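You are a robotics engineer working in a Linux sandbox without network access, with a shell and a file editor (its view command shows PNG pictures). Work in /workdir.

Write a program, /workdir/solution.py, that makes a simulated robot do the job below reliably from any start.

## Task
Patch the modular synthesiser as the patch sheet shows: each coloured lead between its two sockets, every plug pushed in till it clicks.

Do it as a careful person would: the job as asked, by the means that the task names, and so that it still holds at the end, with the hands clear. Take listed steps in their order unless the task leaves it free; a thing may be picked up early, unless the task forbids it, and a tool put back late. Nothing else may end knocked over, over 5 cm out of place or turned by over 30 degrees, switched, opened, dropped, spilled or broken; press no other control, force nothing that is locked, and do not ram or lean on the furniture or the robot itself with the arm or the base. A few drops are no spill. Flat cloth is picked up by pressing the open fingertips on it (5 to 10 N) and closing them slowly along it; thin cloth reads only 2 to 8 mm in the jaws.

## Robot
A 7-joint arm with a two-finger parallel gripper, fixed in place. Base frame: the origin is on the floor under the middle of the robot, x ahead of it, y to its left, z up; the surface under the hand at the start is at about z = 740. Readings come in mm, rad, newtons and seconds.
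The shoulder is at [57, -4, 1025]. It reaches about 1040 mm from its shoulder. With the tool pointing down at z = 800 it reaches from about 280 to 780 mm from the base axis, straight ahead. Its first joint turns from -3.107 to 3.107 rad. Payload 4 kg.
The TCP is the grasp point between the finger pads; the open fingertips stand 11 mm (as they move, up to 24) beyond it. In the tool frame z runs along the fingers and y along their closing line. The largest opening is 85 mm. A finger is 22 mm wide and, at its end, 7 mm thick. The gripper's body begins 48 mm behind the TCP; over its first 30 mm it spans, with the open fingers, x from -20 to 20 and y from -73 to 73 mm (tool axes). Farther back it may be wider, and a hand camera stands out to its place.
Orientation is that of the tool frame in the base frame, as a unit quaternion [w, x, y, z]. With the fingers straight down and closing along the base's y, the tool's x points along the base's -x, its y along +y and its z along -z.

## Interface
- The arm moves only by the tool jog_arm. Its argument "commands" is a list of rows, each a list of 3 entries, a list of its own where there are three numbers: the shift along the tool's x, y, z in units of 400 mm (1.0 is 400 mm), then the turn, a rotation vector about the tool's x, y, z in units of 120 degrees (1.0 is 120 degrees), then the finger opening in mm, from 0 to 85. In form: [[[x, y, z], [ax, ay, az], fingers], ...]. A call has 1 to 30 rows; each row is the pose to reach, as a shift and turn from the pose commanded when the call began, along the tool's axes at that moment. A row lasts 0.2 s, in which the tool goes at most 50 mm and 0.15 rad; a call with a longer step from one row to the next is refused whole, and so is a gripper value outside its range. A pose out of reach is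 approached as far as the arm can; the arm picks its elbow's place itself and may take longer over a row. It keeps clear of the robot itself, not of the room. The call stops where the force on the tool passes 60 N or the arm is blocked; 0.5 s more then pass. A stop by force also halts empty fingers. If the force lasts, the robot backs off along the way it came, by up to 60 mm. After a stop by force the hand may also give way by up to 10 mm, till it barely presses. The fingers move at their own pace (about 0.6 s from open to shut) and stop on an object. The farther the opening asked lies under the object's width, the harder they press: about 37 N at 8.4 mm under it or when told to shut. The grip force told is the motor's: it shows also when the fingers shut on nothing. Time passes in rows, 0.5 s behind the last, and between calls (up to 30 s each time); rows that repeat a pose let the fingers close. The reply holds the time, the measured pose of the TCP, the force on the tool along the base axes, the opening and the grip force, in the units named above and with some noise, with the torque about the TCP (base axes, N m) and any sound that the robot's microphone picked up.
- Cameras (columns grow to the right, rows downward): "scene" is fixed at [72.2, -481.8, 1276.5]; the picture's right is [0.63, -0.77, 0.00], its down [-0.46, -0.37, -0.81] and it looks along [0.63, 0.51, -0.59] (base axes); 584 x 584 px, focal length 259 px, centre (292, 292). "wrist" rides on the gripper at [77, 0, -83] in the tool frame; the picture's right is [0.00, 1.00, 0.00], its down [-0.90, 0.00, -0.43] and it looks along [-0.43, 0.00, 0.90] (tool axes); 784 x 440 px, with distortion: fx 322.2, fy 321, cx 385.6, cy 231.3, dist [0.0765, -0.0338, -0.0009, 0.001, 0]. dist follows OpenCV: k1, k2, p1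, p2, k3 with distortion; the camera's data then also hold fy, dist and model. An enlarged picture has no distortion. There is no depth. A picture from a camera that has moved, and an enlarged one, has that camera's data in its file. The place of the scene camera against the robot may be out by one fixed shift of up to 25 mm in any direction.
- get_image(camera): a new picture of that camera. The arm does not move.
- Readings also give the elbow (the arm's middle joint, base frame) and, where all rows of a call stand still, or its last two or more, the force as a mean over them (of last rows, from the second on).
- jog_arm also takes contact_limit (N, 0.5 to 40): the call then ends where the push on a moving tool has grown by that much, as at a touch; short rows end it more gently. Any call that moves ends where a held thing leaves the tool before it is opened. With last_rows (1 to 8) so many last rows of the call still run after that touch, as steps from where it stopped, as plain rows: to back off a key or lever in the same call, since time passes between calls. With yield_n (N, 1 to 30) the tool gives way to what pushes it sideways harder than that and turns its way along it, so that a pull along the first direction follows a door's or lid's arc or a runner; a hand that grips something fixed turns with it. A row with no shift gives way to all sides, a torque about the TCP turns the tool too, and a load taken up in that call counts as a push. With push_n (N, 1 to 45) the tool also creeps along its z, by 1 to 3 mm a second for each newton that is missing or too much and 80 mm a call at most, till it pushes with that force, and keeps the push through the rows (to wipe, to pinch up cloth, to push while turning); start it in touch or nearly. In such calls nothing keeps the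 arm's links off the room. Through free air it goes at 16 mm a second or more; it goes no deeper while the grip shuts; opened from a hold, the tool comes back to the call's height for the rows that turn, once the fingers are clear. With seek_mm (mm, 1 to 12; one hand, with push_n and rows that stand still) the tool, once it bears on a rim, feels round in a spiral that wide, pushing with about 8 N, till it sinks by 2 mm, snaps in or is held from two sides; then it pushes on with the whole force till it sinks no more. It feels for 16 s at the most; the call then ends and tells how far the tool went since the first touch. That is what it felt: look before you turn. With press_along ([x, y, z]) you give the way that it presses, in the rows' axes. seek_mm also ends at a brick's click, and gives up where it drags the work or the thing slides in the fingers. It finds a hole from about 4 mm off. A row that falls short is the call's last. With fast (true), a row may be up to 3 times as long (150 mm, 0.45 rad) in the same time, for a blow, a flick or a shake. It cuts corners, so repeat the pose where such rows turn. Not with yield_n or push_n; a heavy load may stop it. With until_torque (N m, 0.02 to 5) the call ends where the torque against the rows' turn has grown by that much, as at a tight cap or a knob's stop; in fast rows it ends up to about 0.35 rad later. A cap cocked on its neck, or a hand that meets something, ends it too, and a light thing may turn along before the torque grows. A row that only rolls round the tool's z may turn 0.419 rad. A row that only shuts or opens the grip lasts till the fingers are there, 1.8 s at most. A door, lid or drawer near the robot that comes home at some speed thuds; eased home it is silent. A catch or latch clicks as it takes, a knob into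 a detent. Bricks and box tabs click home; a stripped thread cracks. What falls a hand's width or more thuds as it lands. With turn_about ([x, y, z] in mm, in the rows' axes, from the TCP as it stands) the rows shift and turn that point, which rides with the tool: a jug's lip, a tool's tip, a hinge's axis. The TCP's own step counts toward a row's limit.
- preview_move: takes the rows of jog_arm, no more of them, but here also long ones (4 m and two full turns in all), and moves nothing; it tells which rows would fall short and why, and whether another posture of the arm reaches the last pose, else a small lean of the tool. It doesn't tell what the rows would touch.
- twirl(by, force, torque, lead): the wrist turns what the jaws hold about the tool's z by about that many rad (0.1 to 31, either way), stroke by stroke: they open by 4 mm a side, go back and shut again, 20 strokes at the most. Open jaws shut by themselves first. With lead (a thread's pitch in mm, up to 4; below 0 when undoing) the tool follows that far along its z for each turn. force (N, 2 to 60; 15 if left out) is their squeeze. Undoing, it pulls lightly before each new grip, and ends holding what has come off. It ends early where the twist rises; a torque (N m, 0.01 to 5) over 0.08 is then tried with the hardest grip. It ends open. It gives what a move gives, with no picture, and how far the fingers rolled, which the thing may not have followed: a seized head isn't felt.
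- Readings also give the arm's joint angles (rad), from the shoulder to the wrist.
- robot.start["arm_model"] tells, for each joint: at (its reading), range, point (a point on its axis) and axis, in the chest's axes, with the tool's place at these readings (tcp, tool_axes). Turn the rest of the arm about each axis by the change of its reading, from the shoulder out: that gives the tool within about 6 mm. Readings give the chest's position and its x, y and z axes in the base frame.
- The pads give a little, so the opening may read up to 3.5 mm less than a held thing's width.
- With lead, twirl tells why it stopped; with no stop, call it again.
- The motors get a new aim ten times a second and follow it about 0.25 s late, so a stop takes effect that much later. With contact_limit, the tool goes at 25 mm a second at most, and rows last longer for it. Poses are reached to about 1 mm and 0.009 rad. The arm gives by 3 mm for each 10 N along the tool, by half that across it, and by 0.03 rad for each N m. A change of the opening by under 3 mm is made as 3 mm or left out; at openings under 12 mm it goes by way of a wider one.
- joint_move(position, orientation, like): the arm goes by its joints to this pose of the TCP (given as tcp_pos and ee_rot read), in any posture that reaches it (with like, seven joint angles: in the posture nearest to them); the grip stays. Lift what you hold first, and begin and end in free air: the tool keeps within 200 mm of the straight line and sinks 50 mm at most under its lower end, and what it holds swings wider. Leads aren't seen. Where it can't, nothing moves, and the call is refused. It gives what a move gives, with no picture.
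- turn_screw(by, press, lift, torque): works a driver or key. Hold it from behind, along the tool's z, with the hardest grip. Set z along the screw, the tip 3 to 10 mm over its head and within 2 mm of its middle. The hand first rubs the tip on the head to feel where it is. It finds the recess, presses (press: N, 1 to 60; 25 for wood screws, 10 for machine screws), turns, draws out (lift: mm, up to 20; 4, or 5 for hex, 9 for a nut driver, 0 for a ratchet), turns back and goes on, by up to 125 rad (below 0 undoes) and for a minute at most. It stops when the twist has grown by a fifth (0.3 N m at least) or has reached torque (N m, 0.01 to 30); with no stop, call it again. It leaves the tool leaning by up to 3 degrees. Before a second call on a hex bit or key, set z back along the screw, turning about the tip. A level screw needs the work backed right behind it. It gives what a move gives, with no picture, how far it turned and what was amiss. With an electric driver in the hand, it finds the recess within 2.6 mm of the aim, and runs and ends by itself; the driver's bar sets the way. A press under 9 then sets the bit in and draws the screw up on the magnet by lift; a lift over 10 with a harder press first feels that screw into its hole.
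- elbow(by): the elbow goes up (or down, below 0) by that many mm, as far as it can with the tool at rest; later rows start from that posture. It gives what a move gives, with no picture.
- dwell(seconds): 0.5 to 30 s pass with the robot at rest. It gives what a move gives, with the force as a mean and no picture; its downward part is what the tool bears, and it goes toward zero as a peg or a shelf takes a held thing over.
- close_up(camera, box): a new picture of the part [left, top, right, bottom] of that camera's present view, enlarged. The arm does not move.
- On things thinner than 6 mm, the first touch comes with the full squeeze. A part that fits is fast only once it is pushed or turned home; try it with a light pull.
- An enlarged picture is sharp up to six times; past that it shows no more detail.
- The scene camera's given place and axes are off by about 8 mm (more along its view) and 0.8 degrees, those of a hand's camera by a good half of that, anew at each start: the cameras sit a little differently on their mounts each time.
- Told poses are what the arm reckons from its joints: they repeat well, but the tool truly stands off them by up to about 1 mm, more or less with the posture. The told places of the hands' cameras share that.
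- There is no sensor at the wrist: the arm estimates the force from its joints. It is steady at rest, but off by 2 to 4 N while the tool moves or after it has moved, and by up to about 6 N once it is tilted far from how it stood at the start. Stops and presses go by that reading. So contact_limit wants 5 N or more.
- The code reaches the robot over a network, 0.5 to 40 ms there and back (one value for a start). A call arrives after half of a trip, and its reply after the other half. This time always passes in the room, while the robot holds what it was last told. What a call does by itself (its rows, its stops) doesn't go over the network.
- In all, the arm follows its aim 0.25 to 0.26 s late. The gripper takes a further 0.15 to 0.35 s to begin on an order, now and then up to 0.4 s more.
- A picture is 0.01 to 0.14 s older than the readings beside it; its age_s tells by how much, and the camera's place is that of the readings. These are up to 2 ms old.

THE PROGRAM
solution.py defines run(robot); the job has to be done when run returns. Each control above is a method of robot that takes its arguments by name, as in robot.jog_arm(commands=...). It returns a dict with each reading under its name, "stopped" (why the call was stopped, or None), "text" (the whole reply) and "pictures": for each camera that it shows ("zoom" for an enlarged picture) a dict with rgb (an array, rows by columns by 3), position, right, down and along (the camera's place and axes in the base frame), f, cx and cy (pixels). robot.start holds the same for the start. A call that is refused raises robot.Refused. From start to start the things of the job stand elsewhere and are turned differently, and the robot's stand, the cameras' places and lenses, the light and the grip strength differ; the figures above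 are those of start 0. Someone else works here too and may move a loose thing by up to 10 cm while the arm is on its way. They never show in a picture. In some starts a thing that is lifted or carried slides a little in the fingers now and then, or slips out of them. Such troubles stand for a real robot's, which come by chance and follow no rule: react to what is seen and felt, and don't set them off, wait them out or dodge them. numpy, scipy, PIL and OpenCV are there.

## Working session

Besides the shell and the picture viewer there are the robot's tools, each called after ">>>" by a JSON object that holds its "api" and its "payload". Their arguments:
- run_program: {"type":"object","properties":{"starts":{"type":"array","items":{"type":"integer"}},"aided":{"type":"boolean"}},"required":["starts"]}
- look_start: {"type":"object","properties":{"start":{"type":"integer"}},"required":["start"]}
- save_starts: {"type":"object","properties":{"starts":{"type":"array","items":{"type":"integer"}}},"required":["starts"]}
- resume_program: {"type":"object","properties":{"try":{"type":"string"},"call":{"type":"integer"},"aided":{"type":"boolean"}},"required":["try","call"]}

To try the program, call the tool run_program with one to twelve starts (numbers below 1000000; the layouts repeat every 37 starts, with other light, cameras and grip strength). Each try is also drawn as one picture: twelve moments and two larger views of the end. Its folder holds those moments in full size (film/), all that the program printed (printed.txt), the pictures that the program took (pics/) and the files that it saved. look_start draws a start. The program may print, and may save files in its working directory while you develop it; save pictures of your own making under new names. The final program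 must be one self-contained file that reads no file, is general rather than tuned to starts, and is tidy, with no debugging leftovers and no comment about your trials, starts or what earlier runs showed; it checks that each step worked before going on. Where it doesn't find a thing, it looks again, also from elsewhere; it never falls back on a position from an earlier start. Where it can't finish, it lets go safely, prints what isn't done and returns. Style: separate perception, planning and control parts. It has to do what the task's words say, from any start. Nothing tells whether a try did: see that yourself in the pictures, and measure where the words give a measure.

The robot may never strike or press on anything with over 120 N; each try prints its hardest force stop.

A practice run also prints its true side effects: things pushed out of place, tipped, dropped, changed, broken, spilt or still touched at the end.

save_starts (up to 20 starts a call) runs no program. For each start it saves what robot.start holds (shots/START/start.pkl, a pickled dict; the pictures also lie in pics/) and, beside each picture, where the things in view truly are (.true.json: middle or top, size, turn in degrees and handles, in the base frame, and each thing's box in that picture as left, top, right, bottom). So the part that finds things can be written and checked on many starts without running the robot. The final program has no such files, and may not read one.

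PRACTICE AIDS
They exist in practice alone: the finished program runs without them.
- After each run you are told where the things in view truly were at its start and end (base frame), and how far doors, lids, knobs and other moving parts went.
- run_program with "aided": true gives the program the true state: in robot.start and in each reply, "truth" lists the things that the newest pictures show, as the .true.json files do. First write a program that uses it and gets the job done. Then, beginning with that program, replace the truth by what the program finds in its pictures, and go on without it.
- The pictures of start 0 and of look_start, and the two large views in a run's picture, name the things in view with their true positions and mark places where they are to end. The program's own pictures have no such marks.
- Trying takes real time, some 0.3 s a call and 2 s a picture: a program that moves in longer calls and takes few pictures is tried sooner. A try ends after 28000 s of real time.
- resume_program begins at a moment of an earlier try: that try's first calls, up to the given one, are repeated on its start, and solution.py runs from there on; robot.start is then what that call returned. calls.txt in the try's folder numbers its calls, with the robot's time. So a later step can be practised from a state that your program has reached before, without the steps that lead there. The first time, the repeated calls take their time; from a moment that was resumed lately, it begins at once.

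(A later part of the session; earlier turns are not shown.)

>>> {"api": "run_program", "payload": {"starts": [167,241,278,315,262,272,273,274,277,286,223,220], "aided": true}}

```text
start 167: the program ran to its end; ended at 1606 s after 588 calls; force stops 0; side effects: none; picture: runs/035_start167/film.png
truly, at the start (base frame, mm): red synthesiser lead middle [635.0, -193.0, 743.0]; red synthesiser plug middle [515.0, -201.0, 747.0], turned -75.0 degrees; red synthesiser plug middle [527.0, -245.0, 747.0], turned -75.0 degrees; yellow synthesiser lead middle [572.0, 433.0, 743.0]; yellow synthesiser plug middle [437.0, 438.0, 747.0], turned -82.0 degrees; yellow synthesiser plug middle [443.0, 392.0, 747.0], turned -82.0 degrees; blue synthesiser lead middle [504.0, 63.0, 743.0]; blue synthesiser plug middle [438.0, -38.0, 747.0], turned -22.0 degrees; blue synthesiser plug middle [480.0, -55.0, 747.0], turned -22.0 degrees; green synthesiser lead middle [620.0, 229.0, 743.0]; green synthesiser plug middle [500.0, 240.0, 747.0], turned -84.0 degrees; green synthesiser plug middle [505.0, 194.0, 747.0], turned -84.0 degrees; purple synthesiser lead middle [670.0, -430.0, 743.0]; purple synthesiser plug middle [571.0, -361.0, 747.0], turned -114.0 degrees; purple synthesiser plug middle [552.0, -403.0, 747.0], turned -114.0 degrees; modular synthesiser middle [679.0, 44.0, 804.0], turned -90.0 degrees
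truly, at the end (base frame, mm): red synthesiser lead middle [592.0, 225.0, 849.0]; red synthesiser plug middle [677.0, 261.0, 800.0], turned 48.0 degrees; red synthesiser plug middle [654.0, 120.0, 800.0], turned 80.0 degrees; yellow synthesiser lead middle [572.0, 433.0, 743.0]; yellow synthesiser plug middle [437.0, 438.0, 747.0], turned -82.0 degrees; yellow synthesiser plug middle [443.0, 392.0, 747.0], turned -82.0 degrees; blue synthesiser lead middle [546.0, 137.0, 824.0]; blue synthesiser plug middle [648.0, 84.0, 800.0], turned 55.0 degrees; blue synthesiser plug middle [659.0, 155.0, 800.0], turned 88.0 degrees; green synthesiser lead middle [547.0, 30.0, 825.0]; green synthesiser plug middle [642.0, 48.0, 800.0], turned 89.0 degrees; green synthesiser plug middle [625.0, -58.0, 800.0], turned 145.0 degrees; purple synthesiser lead middle [523.0, -40.0, 826.0]; purple synthesiser plug middle [631.0, -23.0, 800.0], turned 80.0 degrees; purple synthesiser plug middle [619.0, -94.0, 800.0], turned 144.0 degrees; modular synthesiser middle [711.0, 55.0, 804.0], turned -99.0 degrees
[588|1606] Stopped, as too many steps failed. Not done: yellow in socket 2, yellow in socket 8. | setbacks 17 | real 1654

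start 241: the program ran to its end; ended at 1693 s after 619 calls; force stops 0; side effects: none; picture: runs/035_start241/film.png
truly, at the start (base frame, mm): red synthesiser lead middle [635.0, -193.0, 743.0]; red synthesiser plug middle [515.0, -201.0, 747.0], turned -75.0 degrees; red synthesiser plug middle [527.0, -245.0, 747.0], turned -75.0 degrees; yellow synthesiser lead middle [572.0, 433.0, 743.0]; yellow synthesiser plug middle [437.0, 438.0, 747.0], turned -82.0 degrees; yellow synthesiser plug middle [443.0, 392.0, 747.0], turned -82.0 degrees; blue synthesiser lead middle [504.0, 63.0, 743.0]; blue synthesiser plug middle [438.0, -38.0, 747.0], turned -22.0 degrees; blue synthesiser plug middle [480.0, -55.0, 747.0], turned -22.0 degrees; green synthesiser lead middle [620.0, 229.0, 743.0]; green synthesiser plug middle [500.0, 240.0, 747.0], turned -84.0 degrees; green synthesiser plug middle [505.0, 194.0, 747.0], turned -84.0 degrees; purple synthesiser lead middle [670.0, -430.0, 743.0]; purple synthesiser plug middle [571.0, -361.0, 747.0], turned -114.0 degrees; purple synthesiser plug middle [552.0, -403.0, 747.0], turned -114.0 degrees
truly, at the end (base frame, mm): red synthesiser lead middle [594.0, 225.0, 853.0]; red synthesiser plug middle [677.0, 260.0, 800.0], turned 21.0 degrees; red synthesiser plug middle [654.0, 118.0, 800.0], turned 80.0 degrees; yellow synthesiser lead middle [572.0, 433.0, 743.0]; yellow synthesiser plug middle [437.0, 438.0, 747.0], turned -82.0 degrees; yellow synthesiser plug middle [443.0, 392.0, 747.0], turned -82.0 degrees; blue synthesiser lead middle [547.0, 139.0, 826.0]; blue synthesiser plug middle [648.0, 83.0, 800.0], turned 55.0 degrees; blue synthesiser plug middle [660.0, 154.0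, 800.0], turned 76.0 degrees; green synthesiser lead middle [546.0, 27.0, 824.0]; green synthesiser plug middle [643.0, 47.0, 800.0], turned 89.0 degrees; green synthesiser plug middle [625.0, -59.0, 800.0], turned 147.0 degrees; purple synthesiser lead middle [524.0, -42.0, 824.0]; purple synthesiser plug middle [631.0, -24.0, 800.0], turned 82.0 degrees; purple synthesiser plug middle [620.0, -95.0, 800.0], turned 143.0 degrees; modular synthesiser middle [712.0, 54.0, 804.0], turned -99.0 degrees
[619|1692] Stopped, as too many steps failed. Not done: yellow in socket 2, yellow in socket 8. | setbacks 18 | real 1708

start 278: the program ran to its end; ended at 1087 s after 373 calls; force stops 1, the hardest at 87 N; side effects: none; picture: runs/035_start278/film.png
truly, at the start (base frame, mm): red synthesiser lead middle [635.0, -194.0, 743.0]; red synthesiser plug middle [515.0, -201.0, 747.0], turned -75.0 degrees; red synthesiser plug middle [527.0, -245.0, 747.0], turned -75.0 degrees; yellow synthesiser lead middle [572.0, 433.0, 743.0]; yellow synthesiser plug middle [437.0, 437.0, 747.0], turned -82.0 degrees; yellow synthesiser plug middle [443.0, 392.0, 747.0], turned -82.0 degrees; blue synthesiser lead middle [504.0, 63.0, 743.0]; blue synthesiser plug middle [438.0, -38.0, 747.0], turned -22.0 degrees; blue synthesiser plug middle [480.0, -56.0, 747.0], turned -22.0 degrees; green synthesiser lead middle [620.0, 228.0, 743.0]; green synthesiser plug middle [500.0, 240.0, 747.0], turned -84.0 degrees; green synthesiser plug middle [505.0, 194.0, 747.0], turned -84.0 degrees; purple synthesiser lead middle [670.0, -430.0, 743.0]; purple synthesiser plug middle [571.0, -362.0, 747.0], turned -114.0 degrees; purple synthesiser plug middle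 [552.0, -404.0, 747.0], turned -114.0 degrees
truly, at the end (base frame, mm): red synthesiser lead middle [598.0, 226.0, 839.0]; red synthesiser plug middle [675.0, 259.0, 800.0], turned 15.0 degrees; red synthesiser plug middle [654.0, 117.0, 800.0], turned 79.0 degrees; yellow synthesiser lead middle [550.0, 128.0, 825.0]; yellow synthesiser plug middle [670.0, 223.0, 800.0], turned 72.0 degrees; yellow synthesiser plug middle [637.0, 10.0, 800.0], turned 88.0 degrees; blue synthesiser lead middle [548.0, 142.0, 821.0]; blue synthesiser plug middle [648.0, 81.0, 800.0], turned 57.0 degrees; blue synthesiser plug middle [659.0, 152.0, 800.0], turned 77.0 degrees; green synthesiser lead middle [554.0, 34.0, 822.0]; green synthesiser plug middle [643.0, 45.0, 800.0], turned 87.0 degrees; green synthesiser plug middle [626.0, -61.0, 800.0], turned 148.0 degrees; purple synthesiser lead middle [524.0, -44.0, 824.0]; purple synthesiser plug middle [631.0, -26.0, 801.0], turned 82.0 degrees; purple synthesiser plug middle [621.0, -97.0, 800.0], turned 142.0 degrees; modular synthesiser middle [712.0, 53.0, 804.0], turned -99.0 degrees
[373|1087] Patched: red 1 to 5, yellow 2 to 8, blue 4 to 6, green 7 to 10, purple 9 to 11 | setbacks 0 | real 1369

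start 315: the program ran to its end; ended at 1579 s after 596 calls; force stops 0; side effects: none; picture: runs/035_start315/film.png
truly, at the start (base frame, mm): red synthesiser lead middle [635.0, -193.0, 743.0]; red synthesiser plug middle [515.0, -201.0, 747.0], turned -75.0 degrees; red synthesiser plug middle [527.0, -245.0, 747.0], turned -75.0 degrees; yellow synthesiser lead middle [572.0, 433.0, 743.0]; yellow synthesiser plug middle [437.0, 438.0, 747.0], turned -82.0 degrees; yellow synthesiser plug middle [443.0, 392.0, 747.0], turned -82.0 degrees; blue synthesiser lead middle [504.0, 63.0, 743.0]; blue synthesiser plug middle [438.0, -38.0, 747.0], turned -22.0 degrees; blue synthesiser plug middle [480.0, -55.0, 747.0], turned -22.0 degrees; green synthesiser lead middle [620.0, 229.0, 743.0]; green synthesiser plug middle [500.0, 240.0, 747.0], turned -84.0 degrees; green synthesiser plug middle [505.0, 194.0, 747.0], turned -84.0 degrees; purple synthesiser lead middle [670.0, -430.0, 743.0]; purple synthesiser plug middle [571.0, -361.0, 747.0], turned -114.0 degrees; purple synthesiser plug middle [552.0, -403.0, 747.0], turned -114.0 degrees; modular synthesiser middle [679.0, 44.0, 804.0], turned -90.0 degrees
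truly, at the end (base frame, mm): red synthesiser lead middle [594.0, 226.0, 853.0]; red synthesiser plug middle [679.0, 261.0, 800.0], turned 18.0 degrees; red synthesiser plug middle [655.0, 119.0, 800.0], turned 79.0 degrees; yellow synthesiser lead middle [572.0, 433.0, 743.0]; yellow synthesiser plug middle [437.0, 438.0, 747.0], turned -82.0 degrees; yellow synthesiser plug middle [443.0, 392.0, 747.0], turned -82.0 degrees; blue synthesiser lead middle [547.0, 132.0, 825.0]; blue synthesiser plug middle [649.0, 83.0, 800.0], turned 81.0 degrees; blue synthesiser plug middle [661.0, 154.0, 800.0], turned 110.0 degrees; green synthesiser lead middle [528.0, -3.0, 826.0]; green synthesiser plug middle [626.0, -59.0, 800.0], turned 82.0 degrees; green synthesiser plug middle [643.0, 48.0, 800.0], turned 110.0 degrees; purple synthesiser lead middle [518.0, -40.0, 829.0]; purple synthesiser plug middle [620.0, -94.0, 800.0], turned 55.0 degrees; purple synthesiser plug middle [632.0, -23.0, 800.0], turned 81.0 degrees; modular synthesiser middle [712.0, 55.0, 804.0], turned -99.0 degrees
[596|1580] Stopped, as too many steps failed. Not done: yellow in socket 2, yellow in socket 8. | setbacks 17 | real 1645

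start 262: the program ran to its end; ended at 1246 s after 435 calls; force stops 0; side effects: none; picture: runs/035_start262/film.png
truly, at the start (base frame, mm): red synthesiser lead middle [680.0, 204.0, 743.0]; red synthesiser plug middle [560.0, 191.0, 747.0], turned -73.0 degrees; red synthesiser plug middle [574.0, 148.0, 747.0], turned -73.0 degrees; yellow synthesiser lead middle [240.0, 710.0, 743.0]; yellow synthesiser plug middle [108.0, 685.0, 747.0], turned -69.0 degrees; yellow synthesiser plug middle [124.0, 642.0, 747.0], turned -69.0 degrees; blue synthesiser lead middle [410.0, 376.0, 743.0]; blue synthesiser plug middle [407.0, 255.0, 747.0], turned 10.0 degrees; blue synthesiser plug middle [452.0, 263.0, 747.0], turned 10.0 degrees; green synthesiser lead middle [322.0, 526.0, 743.0]; green synthesiser plug middle [217.0, 467.0, 747.0], turned -50.0 degrees; green synthesiser plug middle [246.0, 432.0, 747.0], turned -50.0 degrees; purple synthesiser lead middle [844.0, 129.0, 743.0]; purple synthesiser plug middle [723.0, 122.0, 747.0], turned -76.0 degrees; purple synthesiser plug middle [734.0, 78.0, 747.0], turned -76.0 degrees
truly, at the end (base frame, mm): red synthesiser lead middle [335.0, 489.0, 825.0]; red synthesiser plug middle [458.0, 515.0, 800.0], turned 138.0 degrees; red synthesiser plug middle [355.0, 616.0, 800.0], turned 166.0 degrees; yellow synthesiser lead middle [392.0, 450.0, 830.0]; yellow synthesiser plug middle [381.0, 591.0, 800.0], turned 109.0 degrees; yellow synthesiser plug middle [535.0, 440.0, 800.0], turned 139.0 degrees; blue synthesiser lead middle [379.0, 440.0, 821.0]; blue synthesiser plug middle [483.0, 490.0, 800.0], turned 108.0 degrees; blue synthesiser plug middle [432.0, 541.0, 800.0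], turned 134.0 degrees; green synthesiser lead middle [470.0, 351.0, 824.0]; green synthesiser plug middle [586.0, 389.0, 800.0], turned 107.0 degrees; green synthesiser plug middle [509.0, 465.0, 800.0], turned 138.0 degrees; purple synthesiser lead middle [508.0, 313.0, 832.0]; purple synthesiser plug middle [611.0, 363.0, 801.0], turned 107.0 degrees; purple synthesiser plug middle [560.0, 415.0, 800.0], turned 137.0 degrees; modular synthesiser middle [543.0, 525.0, 804.0], turned -45.0 degrees
[435|1246] Patched: red 1 to 5, yellow 2 to 8, blue 4 to 6, green 7 to 10, purple 9 to 11 | setbacks 1 | real 1404

start 272: the program ran to its end; ended at 1093 s after 346 calls; force stops 0; side effects: none; picture: runs/035_start272/film.png
truly, at the start (base frame, mm): red synthesiser lead middle [473.0, -317.0, 743.0]; red synthesiser plug middle [353.0, -306.0, 747.0], turned -84.0 degrees; red synthesiser plug middle [358.0, -352.0, 747.0], turned -84.0 degrees; yellow synthesiser lead middle [530.0, 324.0, 743.0]; yellow synthesiser plug middle [414.0, 394.0, 747.0], turned -112.0 degrees; yellow synthesiser plug middle [397.0, 352.0, 747.0], turned -112.0 degrees; blue synthesiser lead middle [356.0, -56.0, 743.0]; blue synthesiser plug middle [287.0, -155.0, 747.0], turned -24.0 degrees; blue synthesiser plug middle [329.0, -173.0, 747.0], turned -24.0 degrees; green synthesiser lead middle [455.0, 157.0, 743.0]; green synthesiser plug middle [347.0, 210.0, 747.0], turned -105.0 degrees; green synthesiser plug middle [335.0, 165.0, 747.0], turned -105.0 degrees; purple synthesiser lead middle [517.0, -472.0, 743.0]; purple synthesiser plug middle [398.0, -454.0, 747.0], turned -88.0 degrees; purple synthesiser plug middle [399.0, -500.0, 747.0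], turned -88.0 degrees
truly, at the end (base frame, mm): red synthesiser lead middle [428.0, 115.0, 820.0]; red synthesiser plug middle [509.0, 21.0, 800.0], turned 75.0 degrees; red synthesiser plug middle [551.0, 159.0, 800.0], turned 101.0 degrees; yellow synthesiser lead middle [421.0, 48.0, 833.0]; yellow synthesiser plug middle [541.0, 124.0, 800.0], turned 81.0 degrees; yellow synthesiser plug middle [477.0, -82.0, 801.0], turned 103.0 degrees; blue synthesiser lead middle [421.0, 67.0, 817.0]; blue synthesiser plug middle [520.0, 56.0, 800.0], turned 75.0 degrees; blue synthesiser plug middle [498.0, -13.0, 800.0], turned 139.0 degrees; green synthesiser lead middle [369.0, -65.0, 824.0]; green synthesiser plug middle [456.0, -151.0, 800.0], turned 47.0 degrees; green synthesiser plug middle [488.0, -47.0, 800.0], turned 75.0 degrees; purple synthesiser lead middle [352.0, -116.0, 831.0]; purple synthesiser plug middle [446.0, -185.0, 800.0], turned 45.0 degrees; purple synthesiser plug middle [467.0, -116.0, 800.0], turned 73.0 degrees; modular synthesiser middle [557.0, -50.0, 804.0], turned -107.0 degrees
[346|1093] Patched: red 1 to 5, yellow 2 to 8, blue 4 to 6, green 7 to 10, purple 9 to 11 | setbacks 0 | real 1260

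start 273: the program ran to its end; ended at 1949 s after 696 calls; force stops 0; side effects: none; picture: runs/035_start273/film.png
truly, at the start (base frame, mm): red synthesiser lead middle [432.0, 294.0, 743.0]; red synthesiser plug middle [337.0, 221.0, 747.0], turned -41.0 degrees; red synthesiser plug middle [372.0, 191.0, 747.0], turned -41.0 degrees; yellow synthesiser lead middle [40.0, 786.0, 743.0]; yellow synthesiser plug middle [-86.0, 736.0, 747.0], turned -59.0 degrees; yellow synthesiser plug middle [-62.0, 697.0, 747.0], turned -59.0 degrees; blue synthesiser lead middle [156.0, 403.0, 743.0]; blue synthesiser plug middle [247.0, 324.0, 747.0], turned 60.0 degrees; blue synthesiser plug middle [270.0, 363.0, 747.0], turned 60.0 degrees; green synthesiser lead middle [202.0, 710.0, 743.0]; green synthesiser plug middle [83.0, 690.0, 747.0], turned -70.0 degrees; green synthesiser plug middle [99.0, 647.0, 747.0], turned -70.0 degrees; purple synthesiser lead middle [634.0, 294.0, 743.0]; purple synthesiser plug middle [591.0, 181.0, 747.0], turned -10.0 degrees; purple synthesiser plug middle [636.0, 173.0, 747.0], turned -10.0 degrees; modular synthesiser middle [330.0, 484.0, 804.0], turned -43.0 degrees
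truly, at the end (base frame, mm): red synthesiser lead middle [117.0, 500.0, 818.0]; red synthesiser plug middle [114.0, 547.0, 802.0], turned 126.0 degrees; red synthesiser plug middle [218.0, 448.0, 800.0], turned 134.0 degrees; yellow synthesiser lead middle [152.0, 385.0, 819.0]; yellow synthesiser plug middle [142.0, 524.0, 800.0], turned 109.0 degrees; yellow synthesiser plug middle [295.0, 371.0, 800.0], turned 129.0 degrees; blue synthesiser lead middle [158.0, 361.0, 803.0]; blue synthesiser plug middle [244.0, 422.0, 800.0], turned 144.0 degrees; blue synthesiser plug middle [193.0, 473.0, 800.0], turned 160.0 degrees; green synthesiser plug middle [269.0, 397.0, 800.0], turned 146.0 degrees; modular synthesiser middle [304.0, 457.0, 804.0], turned -45.0 degrees
[696|1948] Patched: red 1 to 5, yellow 2 to 8, blue 4 to 6, green 7 to 10, purple 9 to 11 | setbacks 5 | real 2159

start 274: the program ran to its end; ended at 1035 s after 358 calls; force stops 0; side effects: none; picture: runs/035_start274/film.png
truly, at the start (base frame, mm): red synthesiser lead middle [664.0, 218.0, 746.0]; red synthesiser plug middle [548.0, 177.0, 747.0], turned -60.0 degrees; red synthesiser plug middle [581.0, 134.0, 747.0], turned -55.0 degrees; yellow synthesiser lead middle [84.0, 689.0, 743.0]; blue synthesiser lead middle [170.0, 346.0, 743.0]; blue synthesiser plug middle [285.0, 312.0, 747.0], turned 84.0 degrees; blue synthesiser plug middle [290.0, 357.0, 747.0], turned 84.0 degrees; purple synthesiser lead middle [657.0, 191.0, 744.0]; purple synthesiser plug middle [612.0, 80.0, 747.0], turned -12.0 degrees; purple synthesiser plug middle [651.0, 72.0, 747.0], turned -10.0 degrees; modular synthesiser middle [427.0, 433.0, 804.0], turned -47.0 degrees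; patch sheet middle [660.0, 586.0, 873.0], turned -37.0 degrees
truly, at the end (base frame, mm): red synthesiser lead middle [233.0, 471.0, 823.0]; red synthesiser plug middle [359.0, 471.0, 800.0], turned 117.0 degrees; red synthesiser plug middle [279.0, 591.0, 800.0], turned 153.0 degrees; yellow synthesiser lead middle [281.0, 420.0, 829.0]; yellow synthesiser plug middle [298.0, 561.0, 801.0], turned 129.0 degrees; yellow synthesiser plug middle [418.0, 382.0, 800.0], turned 154.0 degrees; blue synthesiser lead middle [266.0, 415.0, 819.0]; blue synthesiser plug middle [379.0, 441.0, 800.0], turned 96.0 degrees; blue synthesiser plug middle [339.0, 501.0, 800.0], turned 120.0 degrees; green synthesiser lead middle [337.0, 309.0, 823.0]; green synthesiser plug middle [458.0, 322.0, 800.0], turned 95.0 degrees; green synthesiser plug middle [399.0, 411.0, 800.0], turned 118.0 degrees; purple synthesiser lead middle [371.0, 269.0, 828.0]; purple synthesiser plug middle [478.0, 292.0, 800.0], turned 14.0 degrees; purple synthesiser plug middle [438.0, 351.0, 800.0], turned -62.0 degrees; modular synthesiser middle [444.0, 463.0, 804.0], turned -56.0 degrees
[358|1035] Patched: red 1 to 5, yellow 2 to 8, blue 4 to 6, green 7 to 10, purple 9 to 11 | setbacks 0 | real 1238

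start 277: the program ran to its end; ended at 1066 s after 345 calls; force stops 0; side effects: none; picture: runs/035_start277/film.png
truly, at the start (base frame, mm): red synthesiser lead middle [423.0, -238.0, 743.0]; red synthesiser plug middle [304.0, -229.0, 747.0], turned -83.0 degrees; red synthesiser plug middle [309.0, -274.0, 747.0], turned -83.0 degrees; yellow synthesiser lead middle [552.0, 409.0, 743.0]; yellow synthesiser plug middle [420.0, 381.0, 747.0], turned -68.0 degrees; yellow synthesiser plug middle [437.0, 338.0, 747.0], turned -68.0 degrees; blue synthesiser lead middle [306.0, -27.0, 743.0]; blue synthesiser plug middle [308.0, -148.0, 747.0], turned 12.0 degrees; blue synthesiser plug middle [353.0, -138.0, 747.0], turned 12.0 degrees; green synthesiser lead middle [442.0, 197.0, 743.0]; green synthesiser plug middle [350.0, 223.0, 747.0], turned -123.0 degrees; green synthesiser plug middle [324.0, 185.0, 747.0], turned -123.0 degrees; purple synthesiser lead middle [432.0, -430.0, 743.0]; purple synthesiser plug middle [311.0, -428.0, 747.0], turned -80.0 degrees; purple synthesiser plug middle [320.0, -473.0, 747.0], turned -80.0 degrees; modular synthesiser middle [520.0, -55.0, 804.0], turned -98.0 degrees
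truly, at the end (base frame, mm): red synthesiser lead middle [381.0, 35.0, 822.0]; red synthesiser plug middle [474.0, 115.0, 800.0], turned 101.0 degrees; red synthesiser plug middle [480.0, -28.0, 800.0], turned 154.0 degrees; yellow synthesiser lead middle [388.0, -33.0, 829.0]; yellow synthesiser plug middle [475.0, 79.0, 800.0], turned 97.0 degrees; yellow synthesiser plug middle [485.0, -136.0, 801.0], turned 120.0 degrees; blue synthesiser lead middle [371.0, -30.0, 819.0]; blue synthesiser plug middle [482.0, -64.0, 800.0], turned 64.0 degrees; blue synthesiser plug middle [479.0, 7.0, 800.0], turned 92.0 degrees; green synthesiser lead middle [390.0, -187.0, 811.0]; green synthesiser plug middle [488.0, -208.0, 800.0], turned 85.0 degrees; green synthesiser plug middle [483.0, -100.0, 800.0], turned 90.0 degrees; purple synthesiser lead middle [379.0, -210.0, 830.0]; purple synthesiser plug middle [490.0, -244.0, 800.0], turned 63.0 degrees; purple synthesiser plug middle [487.0, -172.0, 800.0], turned 94.0 degrees; modular synthesiser middle [549.0, -79.0, 804.0], turned -87.0 degrees
[345|1066] Patched: red 1 to 5, yellow 2 to 8, blue 4 to 6, green 7 to 10, purple 9 to 11 | setbacks 0 | real 1196

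start 286: the program ran to its end; ended at 967 s after 340 calls; force stops 0; side effects: none; picture: runs/035_start286/film.png
truly, at the start (base frame, mm): red synthesiser lead middle [583.0, 166.0, 743.0]; red synthesiser plug middle [463.0, 160.0, 747.0], turned -76.0 degrees; red synthesiser plug middle [474.0, 116.0, 747.0], turned -76.0 degrees; yellow synthesiser lead middle [124.0, 642.0, 743.0]; yellow synthesiser plug middle [16.0, 561.0, 747.0], turned -44.0 degrees; yellow synthesiser plug middle [49.0, 529.0, 747.0], turned -44.0 degrees; blue synthesiser lead middle [353.0, 330.0, 743.0]; blue synthesiser plug middle [352.0, 209.0, 747.0], turned 10.0 degrees; blue synthesiser plug middle [397.0, 217.0, 747.0], turned 10.0 degrees; green synthesiser lead middle [250.0, 471.0, 743.0]; green synthesiser plug middle [131.0, 453.0, 747.0], turned -70.0 degrees; green synthesiser plug middle [146.0, 409.0, 747.0], turned -70.0 degrees; purple synthesiser lead middle [807.0, 87.0, 743.0]; purple synthesiser plug middle [699.0, 33.0, 747.0], turned -53.0 degrees; purple synthesiser plug middle [727.0, -4.0, 747.0], turned -53.0 degrees; modular synthesiser middle [464.0, 445.0, 804.0], turned -28.0 degrees
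truly, at the end (base frame, mm): red synthesiser lead middle [267.0, 406.0, 827.0]; red synthesiser plug middle [385.0, 450.0, 800.0], turned 143.0 degrees; red synthesiser plug middle [269.0, 535.0, 800.0], turned 172.0 degrees; yellow synthesiser lead middle [331.0, 375.0, 833.0]; yellow synthesiser plug middle [298.0, 514.0, 800.0], turned 152.0 degrees; yellow synthesiser plug middle [472.0, 387.0, 800.0], turned 173.0 degrees; blue synthesiser lead middle [320.0, 363.0, 824.0]; blue synthesiser plug middle [414.0, 429.0, 800.0], turned 116.0 degrees; blue synthesiser plug middle [356.0, 472.0, 800.0], turned 151.0 degrees; green synthesiser lead middle [422.0, 289.0, 826.0]; green synthesiser plug middle [530.0, 344.0, 800.0], turned 115.0 degrees; green synthesiser plug middle [443.0, 408.0, 800.0], turned 150.0 degrees; purple synthesiser lead middle [469.0, 261.0, 827.0]; purple synthesiser plug middle [501.0, 365.0, 800.0], turned 144.0 degrees; purple synthesiser plug middle [559.0, 323.0, 800.0], turned -151.0 degrees; modular synthesiser middle [468.0, 472.0, 804.0], turned -36.0 degrees
[340|967] Patched: red 1 to 5, yellow 2 to 8, blue 4 to 6, green 7 to 10, purple 9 to 11 | setbacks 0 | real 1175

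start 223: the program ran to its end; ended at 1116 s after 386 calls; force stops 0; side effects: none; picture: runs/035_start223/film.png
truly, at the start (base frame, mm): red synthesiser lead middle [529.0, 269.0, 743.0]; red synthesiser plug middle [409.0, 271.0, 747.0], turned -80.0 degrees; red synthesiser plug middle [417.0, 226.0, 747.0], turned -80.0 degrees; yellow synthesiser lead middle [100.0, 750.0, 743.0]; yellow synthesiser plug middle [-35.0, 739.0, 747.0], turned -76.0 degrees; yellow synthesiser plug middle [-24.0, 695.0, 747.0], turned -76.0 degrees; blue synthesiser lead middle [240.0, 495.0, 743.0]; blue synthesiser plug middle [253.0, 375.0, 747.0], turned 17.0 degrees; blue synthesiser plug middle [296.0, 388.0, 747.0], turned 17.0 degrees; green synthesiser lead middle [196.0, 636.0, 743.0]; green synthesiser plug middle [115.0, 546.0, 747.0], turned -31.0 degrees; green synthesiser plug middle [155.0, 523.0, 747.0], turned -31.0 degrees; purple synthesiser lead middle [809.0, 224.0, 743.0]; purple synthesiser plug middle [694.0, 187.0, 747.0], turned -61.0 degrees; purple synthesiser plug middle [716.0, 147.0, 747.0], turned -61.0 degrees; modular synthesiser middle [405.0, 504.0, 804.0], turned -47.0 degrees
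truly, at the end (base frame, mm): red synthesiser lead middle [216.0, 548.0, 833.0]; red synthesiser plug middle [222.0, 605.0, 800.0], turned 77.0 degrees; red synthesiser plug middle [320.0, 499.0, 800.0], turned 131.0 degrees; yellow synthesiser lead middle [247.0, 430.0, 817.0]; yellow synthesiser plug middle [247.0, 578.0, 800.0], turned 107.0 degrees; yellow synthesiser plug middle [393.0, 419.0, 800.0], turned 132.0 degrees; blue synthesiser lead middle [232.0, 436.0, 814.0]; blue synthesiser plug middle [344.0, 472.0, 800.0], turned 107.0 degrees; blue synthesiser plug middle [295.0, 525.0, 801.0], turned 132.0 degrees; green synthesiser lead middle [353.0, 336.0, 824.0]; green synthesiser plug middle [368.0, 445.0, 800.0], turned 134.0 degrees; green synthesiser plug middle [441.0, 366.0, 800.0], turned 158.0 degrees; purple synthesiser lead middle [360.0, 293.0, 833.0]; purple synthesiser plug middle [466.0, 340.0, 800.0], turned 104.0 degrees; purple synthesiser plug middle [417.0, 393.0, 800.0], turned 138.0 degrees; modular synthesiser middle [405.0, 504.0, 804.0], turned -47.0 degrees
[386|1116] Patched: red 1 to 5, yellow 2 to 8, blue 4 to 6, green 7 to 10, purple 9 to 11 | setbacks 1 | real 1352

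start 220: the program ran to its end; ended at 2728 s after 864 calls; force stops 0; side effects: none; picture: runs/035_start220/film.png
truly, at the start (base frame, mm): red synthesiser lead middle [436.0, -273.0, 743.0]; red synthesiser plug middle [333.0, -213.0, 747.0], turned -109.0 degrees; red synthesiser plug middle [318.0, -256.0, 747.0], turned -109.0 degrees; yellow synthesiser lead middle [537.0, 415.0, 743.0]; yellow synthesiser plug middle [405.0, 444.0, 747.0], turned -93.0 degrees; yellow synthesiser plug middle [403.0, 398.0, 747.0], turned -93.0 degrees; blue synthesiser lead middle [312.0, 65.0, 743.0]; blue synthesiser plug middle [305.0, -56.0, 747.0], turned 8.0 degrees; blue synthesiser plug middle [351.0, -49.0, 747.0], turned 8.0 degrees; green synthesiser lead middle [435.0, 266.0, 743.0]; green synthesiser plug middle [315.0, 280.0, 747.0], turned -86.0 degrees; green synthesiser plug middle [319.0, 234.0, 747.0], turned -86.0 degrees; purple synthesiser lead middle [484.0, -447.0, 743.0]; purple synthesiser plug middle [363.0, -445.0, 747.0], turned -80.0 degrees; purple synthesiser plug middle [371.0, -491.0, 747.0], turned -80.0 degrees; modular synthesiser middle [499.0, -10.0, 804.0], turned -97.0 degrees
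truly, at the end (base frame, mm): red synthesiser lead middle [360.0, 127.0, 830.0]; red synthesiser plug middle [457.0, 194.0, 800.0], turned 24.0 degrees; red synthesiser plug middle [440.0, 51.0, 801.0], turned 72.0 degrees; yellow synthesiser lead middle [339.0, 70.0, 825.0]; yellow synthesiser plug middle [453.0, 158.0, 800.0], turned 83.0 degrees; yellow synthesiser plug middle [424.0, -55.0, 803.0], turned 114.0 degrees; blue synthesiser lead middle [420.0, 5.0, 819.0]; blue synthesiser plug middle [436.0, 16.0, 800.0], turned 60.0 degrees; blue synthesiser plug middle [445.0, 87.0, 800.0], turned 81.0 degrees; green synthesiser lead middle [331.0, -63.0, 817.0]; green synthesiser plug middle [432.0, -20.0, 800.0], turned 59.0 degrees; green synthesiser plug middle [419.0, -127.0, 800.0], turned 82.0 degrees; purple synthesiser lead middle [310.0, -111.0, 829.0]; purple synthesiser plug middle [414.0, -163.0, 800.0], turned 56.0 degrees; purple synthesiser plug middle [423.0, -92.0, 800.0], turned 85.0 degrees; modular synthesiser middle [500.0, -10.0, 804.0], turned -97.0 degrees
[864|2728] Stopped, as too many steps failed. Not done: yellow in socket 8. | setbacks 1 | real 3317
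```

```bash
cd /workdir/dev && cat tr.sh && ./tr.sh 035_241 | cut -c1-220 | head -70
```

```text
#!/bin/bash
# short trace
for r in "$@"; do echo "== $r"; grep -vE '\]   (plug|sight_grip|socket )' /workdir/runs/${r/_/_start}/trace.txt | sed -E 's/; the commanded pose.*//; s/the force on the tool changed by as much as was asked/CONTACT/; s/it sank and bears again, or is held from two sides/sank/; s/the tool went since the first touch/went/; s/stopped in row [0-9]+: //; s/   ~ jog_arm/ ~/; s/[\x27]//g; s/\. +/ /g; s/parkNone //' | awk '/went:.*snap.*sank/{next} /gaps/{ if ($0 !~ /: ([4-9]|[1-9][0-9]|inf)/) next; } /survey/{ if (!ENVIRON["S"]) next } {print}' | cut -c1-170; done
== 035_241
[18|63]   loop red 27 off None
[18|63]   loop green -20 off None
[18|63] unhook  green -1
[18|63] make green@[-153 97 7.] az-174 tilt0.0 f0 l0 -> [-37 177 7.] turn35 
[42|133]   loop red 27 off 0
[42|133]   loop green -8 off 0
[42|133] unhook  green -1
[42|133] hop -1 [-20 -2.] [-15 -65.]
[46|156]  ~ CONTACT
[58|187]   loop green 29 off 34
[58|187] make blue@[132 146 7.] az-104 tilt22.0 f0 l0 -> 4 park[160 100.] turn104 bend1 
[85|277]   loop green 29 off 34
[85|277] make blue@[ 83 110 7.] az-63 tilt18.0 f0 l0 -> 6 turn63 
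[122|355]   loop green 29 off 34
[122|355] make green@[-153 167 7.] az-173 tilt18.0 f0 l0 -> 7 park[268 100.] turn173 draw[-32 453.] bend-1 
[154|466] make green@[144 114 7.] az-90 tilt18.0 f0 l0 -> 10 turn90 
[195|564] make red@[320 61 7.] az-156 tilt18.0 f0 l0 -> 5 park[-304 100.] turn156 draw[548 69.] bend1 
[228|678] make red@[-145 120 7.] az66 tilt27.0 f0 l0 -> 1 turn-66 
[269|780] make yellow@[-394 82 7.] az-3 tilt18.0 f0 l0 -> 8 park[364 100.] turn3 bend1 
[273|792] Setback: the yellow plug does not lie as it was seen
[289|826] make purple@[436 -2 7.] az166 tilt14.0 f0 l0 -> 9 park[340 100.] turn-166 bend-1 
[320|921] make purple@[188 114 7.] az-85 tilt18.0 f0 l0 -> 11 turn85 
[357|1013] Setback: no loose plug can be taken
[371|1048] make yellow@[-392 80 7.] az-5 tilt27.0 f0 l0 -> 2 park[-472 100.] turn5 bend1 
[381|1079] Setback: the yellow plug does not lie as it was seen
[397|1119] Setback: no loose plug can be taken
[411|1155] Setback: no loose plug can be taken
[425|1192] Setback: no loose plug can be taken
[439|1228] make yellow@[-393 80 7.] az-2 tilt14.0 f0 l0 -> [-414 137 7.] turn0 
[445|1243] Setback: the yellow plug does not lie as it was seen
[461|1284] Setback: no loose plug can be taken
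[475|1319] Setback: no loose plug can be taken
[489|1355] Setback: no loose plug can be taken
[503|1390] make yellow@[-393 85 7.] az7 tilt18.0 f0 l0 -> 8 park[364 100.] turn-7 bend1 
[507|1406] Setback: the yellow plug does not lie as it was seen
[523|1440] make yellow@[-393 86 7.] az9 tilt14.0 f0 l0 -> [-439 124 7.] turn0 
[531|1468] Setback: the yellow plug does not lie as it was seen
[547|1508] Setback: no loose plug can be taken
[561|1545] Setback: no loose plug can be taken
[575|1581] Setback: no loose plug can be taken
[589|1616] Setback: no loose plug can be taken
[603|1652] Setback: no loose plug can be taken
[617|1688] Setback: no loose plug can be taken
[619|1692] Stopped, as too many steps failed Not done: yellow in socket 2, yellow in socket 8.
```

```bash
cd /workdir/dev && ./tr.sh 035_220 | cut -c1-200 | tail -60
```

```text
[601|1901] push_home 8
[614|1941]   socket_gap 6 blue -0.7
[618|1970]   socket_gap 8 yellow 3.6
[622|2002] unplug 8 3.6 
[632|2036]   draw_out True
[632|2036] lay_down  8 [-1.4  0 18.8] th22.0 None
[637|2047]  ~ went: [8.2, -0.4, -5.4] | sank
[638|2048] push_home 8
[642|2057]  ~ CONTACT
[642|2057]   draw_out False
[652|2087]   socket_gap 6 blue 0.0
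[656|2097]   socket_gap 8 yellow 6.0
[656|2097]   gaps {4: 0.3, 6: 0.0, 10: 2.8, 7: 2.3, 5: 0.5, 1: 0.7, 9: -0.1, 11: 2.3, 2: -2.3, 8: 6.0}
[656|2097] press_again 8 6.0
[661|2108] push_home 8
[674|2146]   socket_gap 8 yellow 3.6
[678|2156] unplug 8 3.6 
[684|2172]   draw_out True
[684|2172] lay_down  8 [-1.4  0 18.8] th22.0 None
[689|2183]  ~ went: [7.2, -0.7, -4.7] | sank
[690|2184] push_home 8
[694|2193]  ~ CONTACT
[694|2193]   draw_out False
[704|2223]   socket_gap 8 yellow 4.2
[704|2223]   gaps {4: -0.3, 6: 0.7, 10: -0.1, 7: -0.6, 5: -1.0, 1: 0.8, 9: 1.2, 11: 1.7, 2: -2.4, 8: 4.2}
[704|2223] press_again 8 4.2
[713|2256] push_home 8
[726|2297]   socket_gap 8 yellow 3.4
[730|2328] unplug 8 3.4 
[740|2362]   draw_out True
[740|2362] lay_down  8 [-1.4  0 18.8] th22.0 None
[745|2373]  ~ went: [7.5, -1.1, -5.0] | sank
[746|2374] push_home 8
[750|2383]  ~ CONTACT
[750|2383]   draw_out False
[760|2413]   socket_gap 8 yellow 4.3
[760|2413]   gaps {4: 0.2, 6: 2.1, 10: 1.0, 7: -0.8, 5: -0.6, 1: 0.8, 9: 0.4, 11: 1.1, 2: -0.7, 8: 4.3}
[760|2413] press_again 8 4.3
[765|2424] push_home 8
[778|2462]   socket_gap 8 yellow 3.1
[782|2472] unplug 8 3.1 
[788|2488]   draw_out True
[788|2488] lay_down  8 [-1.4  0 18.8] th22.0 None
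[793|2496]  ~ went: [11.2, -1.3, -8.0] | sank
[794|2497] push_home 8
[798|2506]  ~ CONTACT
[798|2506]   draw_out False
[808|2536]   socket_gap 8 yellow 3.8
[808|2536] press_again 8 3.8
[817|2569] push_home 8
[830|2611]   socket_gap 8 yellow 3.1
[834|2642] unplug 8 3.1 
[844|2676]   draw_out True
[844|2676] lay_down  8 [-1.4  0 18.8] th22.0 None
[849|2688]  ~ went: [9.1, -0.8, -6.0] | sank
[850|2689] push_home 8
[854|2698]  ~ CONTACT
[854|2698]   draw_out False
[864|2728]   socket_gap 8 yellow 3.9
[864|2728] Stopped, as too many steps failed Not done: yellow in socket 8.
```

```bash
cd /workdir/dev && sed -n 128,340p src/80_job.py
```

```text
        for _ in range(3):
            views = list(self.looks(PANEL_LOOKS + DESK_LOOKS[::-1]))
            self.arm.calibration.mount = np.zeros(6)
            synth = self.synth
            for reach in (9, 3.5, 3.5):
                synth, _ = fit_synth(views, synth, reach, height_doubt=10, calibrate=True)
            close = views[:len(PANEL_LOOKS)] + views[-1:]
            if all(count_of(LAMPS, match_marks(view, synth, 2.5)[0]) >= 3 for view in close):
                self.synth = synth
                self.arm.calibration.learn_wood(views, synth)
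                return
            self.search_synth(views[-1] if views else None)
        raise GiveUp("the panel could not be measured")

    def read_patch(self):
        for target, azimuth, tilt, distance in SHEET_LOOKS:
            target = self.synth.on_desk(target)
            if self.face(target, self.synth.azimuth + azimuth, tilt, distance):
                for zoom in (1.7, 1.2):
                    self.patch = read_sheet(self.arm.close_view(target, zoom), self.synth) or {}
                    if self.patch:
                        return
        raise GiveUp("the patch sheet could not be read")

    # ---- the leads

    def look_at_panel(self):
        self.views = list(self.looks(DESK_LOOKS[:1]))
        self.search_synth(self.views[0] if self.views else None)

    def socket_gap(self, number, colour):
        """How far that plug stands out from home, by close looks; None where it is not in the socket."""
        target = self.synth.plug_at(number, colour).place
        views = [self.arm.close_view(target, 2.5) for azimuth, tilt, distance in SOCKET_LOOKS
                 if self.face(target, self.synth.azimuth + azimuth, tilt, distance)]
        return seated_gap(views or self.views, self.synth, number, colour)

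    def look_at_leads(self, seated, thorough):
        """Look at the desk: at less where a begun lead's other plug is in sight, at more where plugs are not."""
        colours = list(seated.values())
        edge = self.scene.edge if self.scene else None
        if edge and self.views and not thorough:
            self.scene = Scene.seen_in(self.views, self.synth, seated, edge)
            if any(np.linalg.norm(plug.place - self.synth.origin) < 330
                   for colour in colours for plug in self.scene.loose[colour]):
                return
        self.views += self.looks(DESK_LOOKS[1:])
        self.scene = Scene.seen_in(self.views, self.synth, seated, edge)
        for look in SEARCH_LOOKS:
            if any(colours.count(colour) + len(self.scene.loose[colour]) < 2 for colour in self.patch):
                self.views += self.looks([look])
                self.scene = Scene.seen_in(self.views, self.synth, seated, self.scene.edge)

    # ---- things near the fingers

    def sight_plug(self, plug, earlier_views):
        """The plug as a close look, and those before it, show it; and the picture."""
        view = self.arm.close_view(plug.place, 2.0)
        found, score = plug_on_desk(view, plug.colour, plug.place)
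        if score < 0.3:
            raise Setback(f"the {plug.colour} plug is not where it was seen")
        found, agreement = plug_close_up([*earlier_views, view], found, self.desk_z)
        if agreement < 0.4 or abs(wrap(found.azimuth - plug.azimuth)) > 40:
            raise Setback(f"the {plug.colour} plug does not lie as it was seen")
        return found, view

    def sight_grip(self, taken):
        """How the plug sits between the fingers now (None where that does not show), and the picture."""
        pose = self.arm.pose
        view = self.arm.close_view(pose.to_base(taken.point(-12)), 2.5)
        return held_plug(view, pose, taken), view

    def sight_socket(self, number, view):
        """The panel, shifted to where that socket's ring shows, or else the marks round it; or None."""
        offset = socket_offset(view, self.synth, number)
        if offset is None:
            view = self.arm.view()
            offset = socket_offset(view, self.synth, number)
        if offset is not None:
            return replace(self.synth, origin=self.synth.origin + offset)
        synth, marks = fit_synth([view], self.synth, 3.9, height_doubt=0.5)
        return synth if len(marks) >= 4 else None


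# =============================================================================
# Control: handling
# =============================================================================

SEEKING_FORCE, PUSH_FORCES, RESTING_FORCE = 30.0, (30.0, 45.0), 5.0
LIGHT_PULL, FIRM_PULL = 8.0, 35.0
SAFE_MARGIN = 55.0

# The pull at which each stage of a move is stopped; those without one go smoothly instead.
STAGE_LIMITS = {"shift": 9.0, "draw": 9.0, "lift": CORD_LIMIT, "approach": CORD_LIMIT}


class Hand:
    """Picks plugs up, carries them, and pushes them home."""

    def __init__(self, arm, lookout):
        self.arm = arm
        self.lookout = lookout
        self.kinematics = arm.kinematics
        self.trail = []
        self.entered = {}
        self.clicked = set()

    @property
    def synth(self):
        return self.lookout.synth

    # ---- taking and leaving

    def pick_up(self, move):
        """Take the move's plug off the desk; returns the grip."""
        arm, desk_z = self.arm, self.synth.desk_z
        self.lookout.travel(overhead(self.kinematics, move.grasp(desk_z), desk_z), move.posture)
        arm.set_opening(GRASP_OPENING + 12)
        views = []
        for i in range(len(CLOSE_LOOKS)):
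            arm.follow([close_looks(self.kinematics, move.grasp(desk_z), self.synth)[i]], stride=25.0)
            plug, view = self.lookout.sight_plug(move.plug, views)
            views.append(view)
            move = replace(move, plug=plug)
        arm.set_opening(GRASP_OPENING)
        self.come_down(move.grasp(desk_z), views)
        grip = move.plug.in_tool(arm.pose)
        self.trail = [arm.pose]
        arm.set_opening(0.0)
        if not arm.holds_plug:
            raise Setback(f"the fingers shut to {arm.width:.1f} mm on the {move.plug.colour} plug")
        return grip

    def come_down(self, grasp, views):
        """Bring the open fingers to a grasp, down where the fewest cords are in the way and then along the plug."""
        def hindrance(pose):
            cords = lead_volume(views, finger_ways(pose, self.synth.desk_z)).any(axis=1).sum()
            return cords + np.linalg.norm(pose.place - grasp.place) / 8

        for pose in sorted(ways_in(self.kinematics, grasp, self.synth), key=hindrance)[:3]:
            self.arm.follow([self.kinematics.within_reach(pose.shifted(UP * 30))], stride=25.0)
            if self.arm.lower_to(pose, TOUCH_LIMIT) < 2.0:
                if pose is not grasp:
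                    self.arm.creep([grasp], CORD_LIMIT)
                return
            self.arm.follow([self.arm.pose.shifted(UP * 20)])
        raise Setback("the fingers did not get down beside the plug")

    def let_go(self):
        """Open the fingers a little and draw them off what they held."""
        self.arm.set_opening(GRASP_OPENING)
        self.trail = []
        pose = self.arm.pose
        with contextlib.suppress(Shortfall):
            self.arm.follow([pose.shifted(unit(UP - pose.axes[:, 2]) * 35)], stride=15.0)

    # ---- carrying

    def carry(self, corners, limit):
        """Take the held plug through the corners, noting the way so that it can be brought back."""
        path = fine_path(self.kinematics, self.arm.pose.turned_near(self.trail[-1].azimuth), corners, 25.0)
        try:
            if limit:
                self.arm.creep(path, limit)
            else:
                self.arm.follow(path, stride=25.0, smoothing=6)
        finally:
            reached = self.arm.pose
            nearest = np.argmin([row_count(reached.turned_near(pose.azimuth), pose, 25.0) for pose in path])
            self.trail += path[:nearest + 1]
        if not self.arm.holds_plug:
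            raise Setback("the plug has slipped out of the fingers")

    def bring_back(self):
        """Take the held plug back along its way till it is low over the desk, and set it down well inside the edge."""
        scene, way = self.lookout.scene, []
        for pose in self.trail[-2::-1] or self.trail:
            way.append(pose)
            lowered = pose.at_height(self.trail[0].place[2] + 1.5)
            if pose.place[2] < self.synth.desk_z + 60 and clears_things(lowered, GRASP_OPENING, self.synth):
                break
        self.arm.follow(way, stride=25.0)
        inner = lowered.shifted(-scene.edge[1] * max(0.0, SAFE_MARGIN - scene.edge_margin(lowered.place)))
        if clears_things(inner, GRASP_OPENING, self.synth) and not self.kinematics.overreach(inner):
            self.arm.nudge_to(inner.at_height(self.arm.pose.place[2]), 15.0, contact_limit=CORD_LIMIT)
            lowered = replace(lowered, place=self.arm.pose.at_height(lowered.place[2]).place)
        self.arm.lower_to(lowered, TOUCH_LIMIT)

    def lay_down(self, planner, number, grip, twin_place):
        """Lay the plug that is held before that socket on the desk; returns whether there was a way."""
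        seated = [self.synth.socket(other) for other, colour in self.entered.items() if colour == grip.colour]
        tilt = np.clip(math.degrees(math.atan2(grip.axis[2], -grip.axis[0])), -10, 30)
        corners = planner.laying_path(grip.colour, number, (*seated, twin_place)[0], tilt, self.arm.pose, self.arm.joints)
        if corners:
            self.arm.creep([*corners[:-1], corners[-1].shifted(UP * 30)], CORD_LIMIT)
            self.arm.lower_to(corners[-1], TOUCH_LIMIT)
        return corners is not None

    # ---- sockets

    def push_home(self, number):
        """With the pin in its socket, push straight on till the plug clicks; returns whether it did."""
        clicks = self.arm.clicks
        for force in PUSH_FORCES:
            self.arm.press(self.synth.inward, force)
            if self.arm.clicks > clicks:
                self.clicked.add(number)
                break
        self.arm.press(self.synth.inward, RESTING_FORCE)
        return self.arm.clicks > clicks

    def draw_out(self, number, limit):
        """Pull the held plug out of its socket with no more than that force; returns whether it came."""
```

```bash
cd /workdir/dev && grep -nE "yellow|sight|plug " /workdir/runs/035_start241/trace.txt | sed -n 1,200p | grep -E "^\S*\[(25|26|27|37|38)" | cut -c1-260 | head -30; cat sh.py; ls /workdir/runs/035_start241/pics | sed -n 1,400p | grep -E "^(27[0-3]|38[01]|379)"
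```

```text
88:[269|780] make yellow@[-394.   82.    7.] az-3 tilt18.0 f0 l0 -> 8 park[364. 100.] turn3 bend1 
89:[273|792] Setback: the yellow plug does not lie as it was seen
117:[371|1048] make yellow@[-392.   80.    7.] az-5 tilt27.0 f0 l0 -> 2 park[-472.  100.] turn5 bend1 
118:[379|1076]   plug [-401.4   90.2   32.4] az-20.3 p-39.9
119:[381|1079] Setback: the yellow plug does not lie as it was seen
# sh.py cols scale run:call,call ...   (nearest picture at or before each call)
from lib import *
ims=[];sc=float(sys.argv[2])
for a in sys.argv[3:]:
    r,cs=a.split(':');P=run_pics(rdir(r))
    for c in cs.split(','):
        k=max(i for i in P if i<=int(c));im=cv2.resize(cv2.imread(P[k]),None,fx=sc,fy=sc,interpolation=cv2.INTER_AREA)
        cv2.putText(im,f'{r}:{k}',(5,16),0,0.5,(0,255,255),1);ims.append(im)
cv2.imwrite('/workdir/dev/o.png',mont(ims,int(sys.argv[1])))
380_zoom.json
380_zoom.png
```

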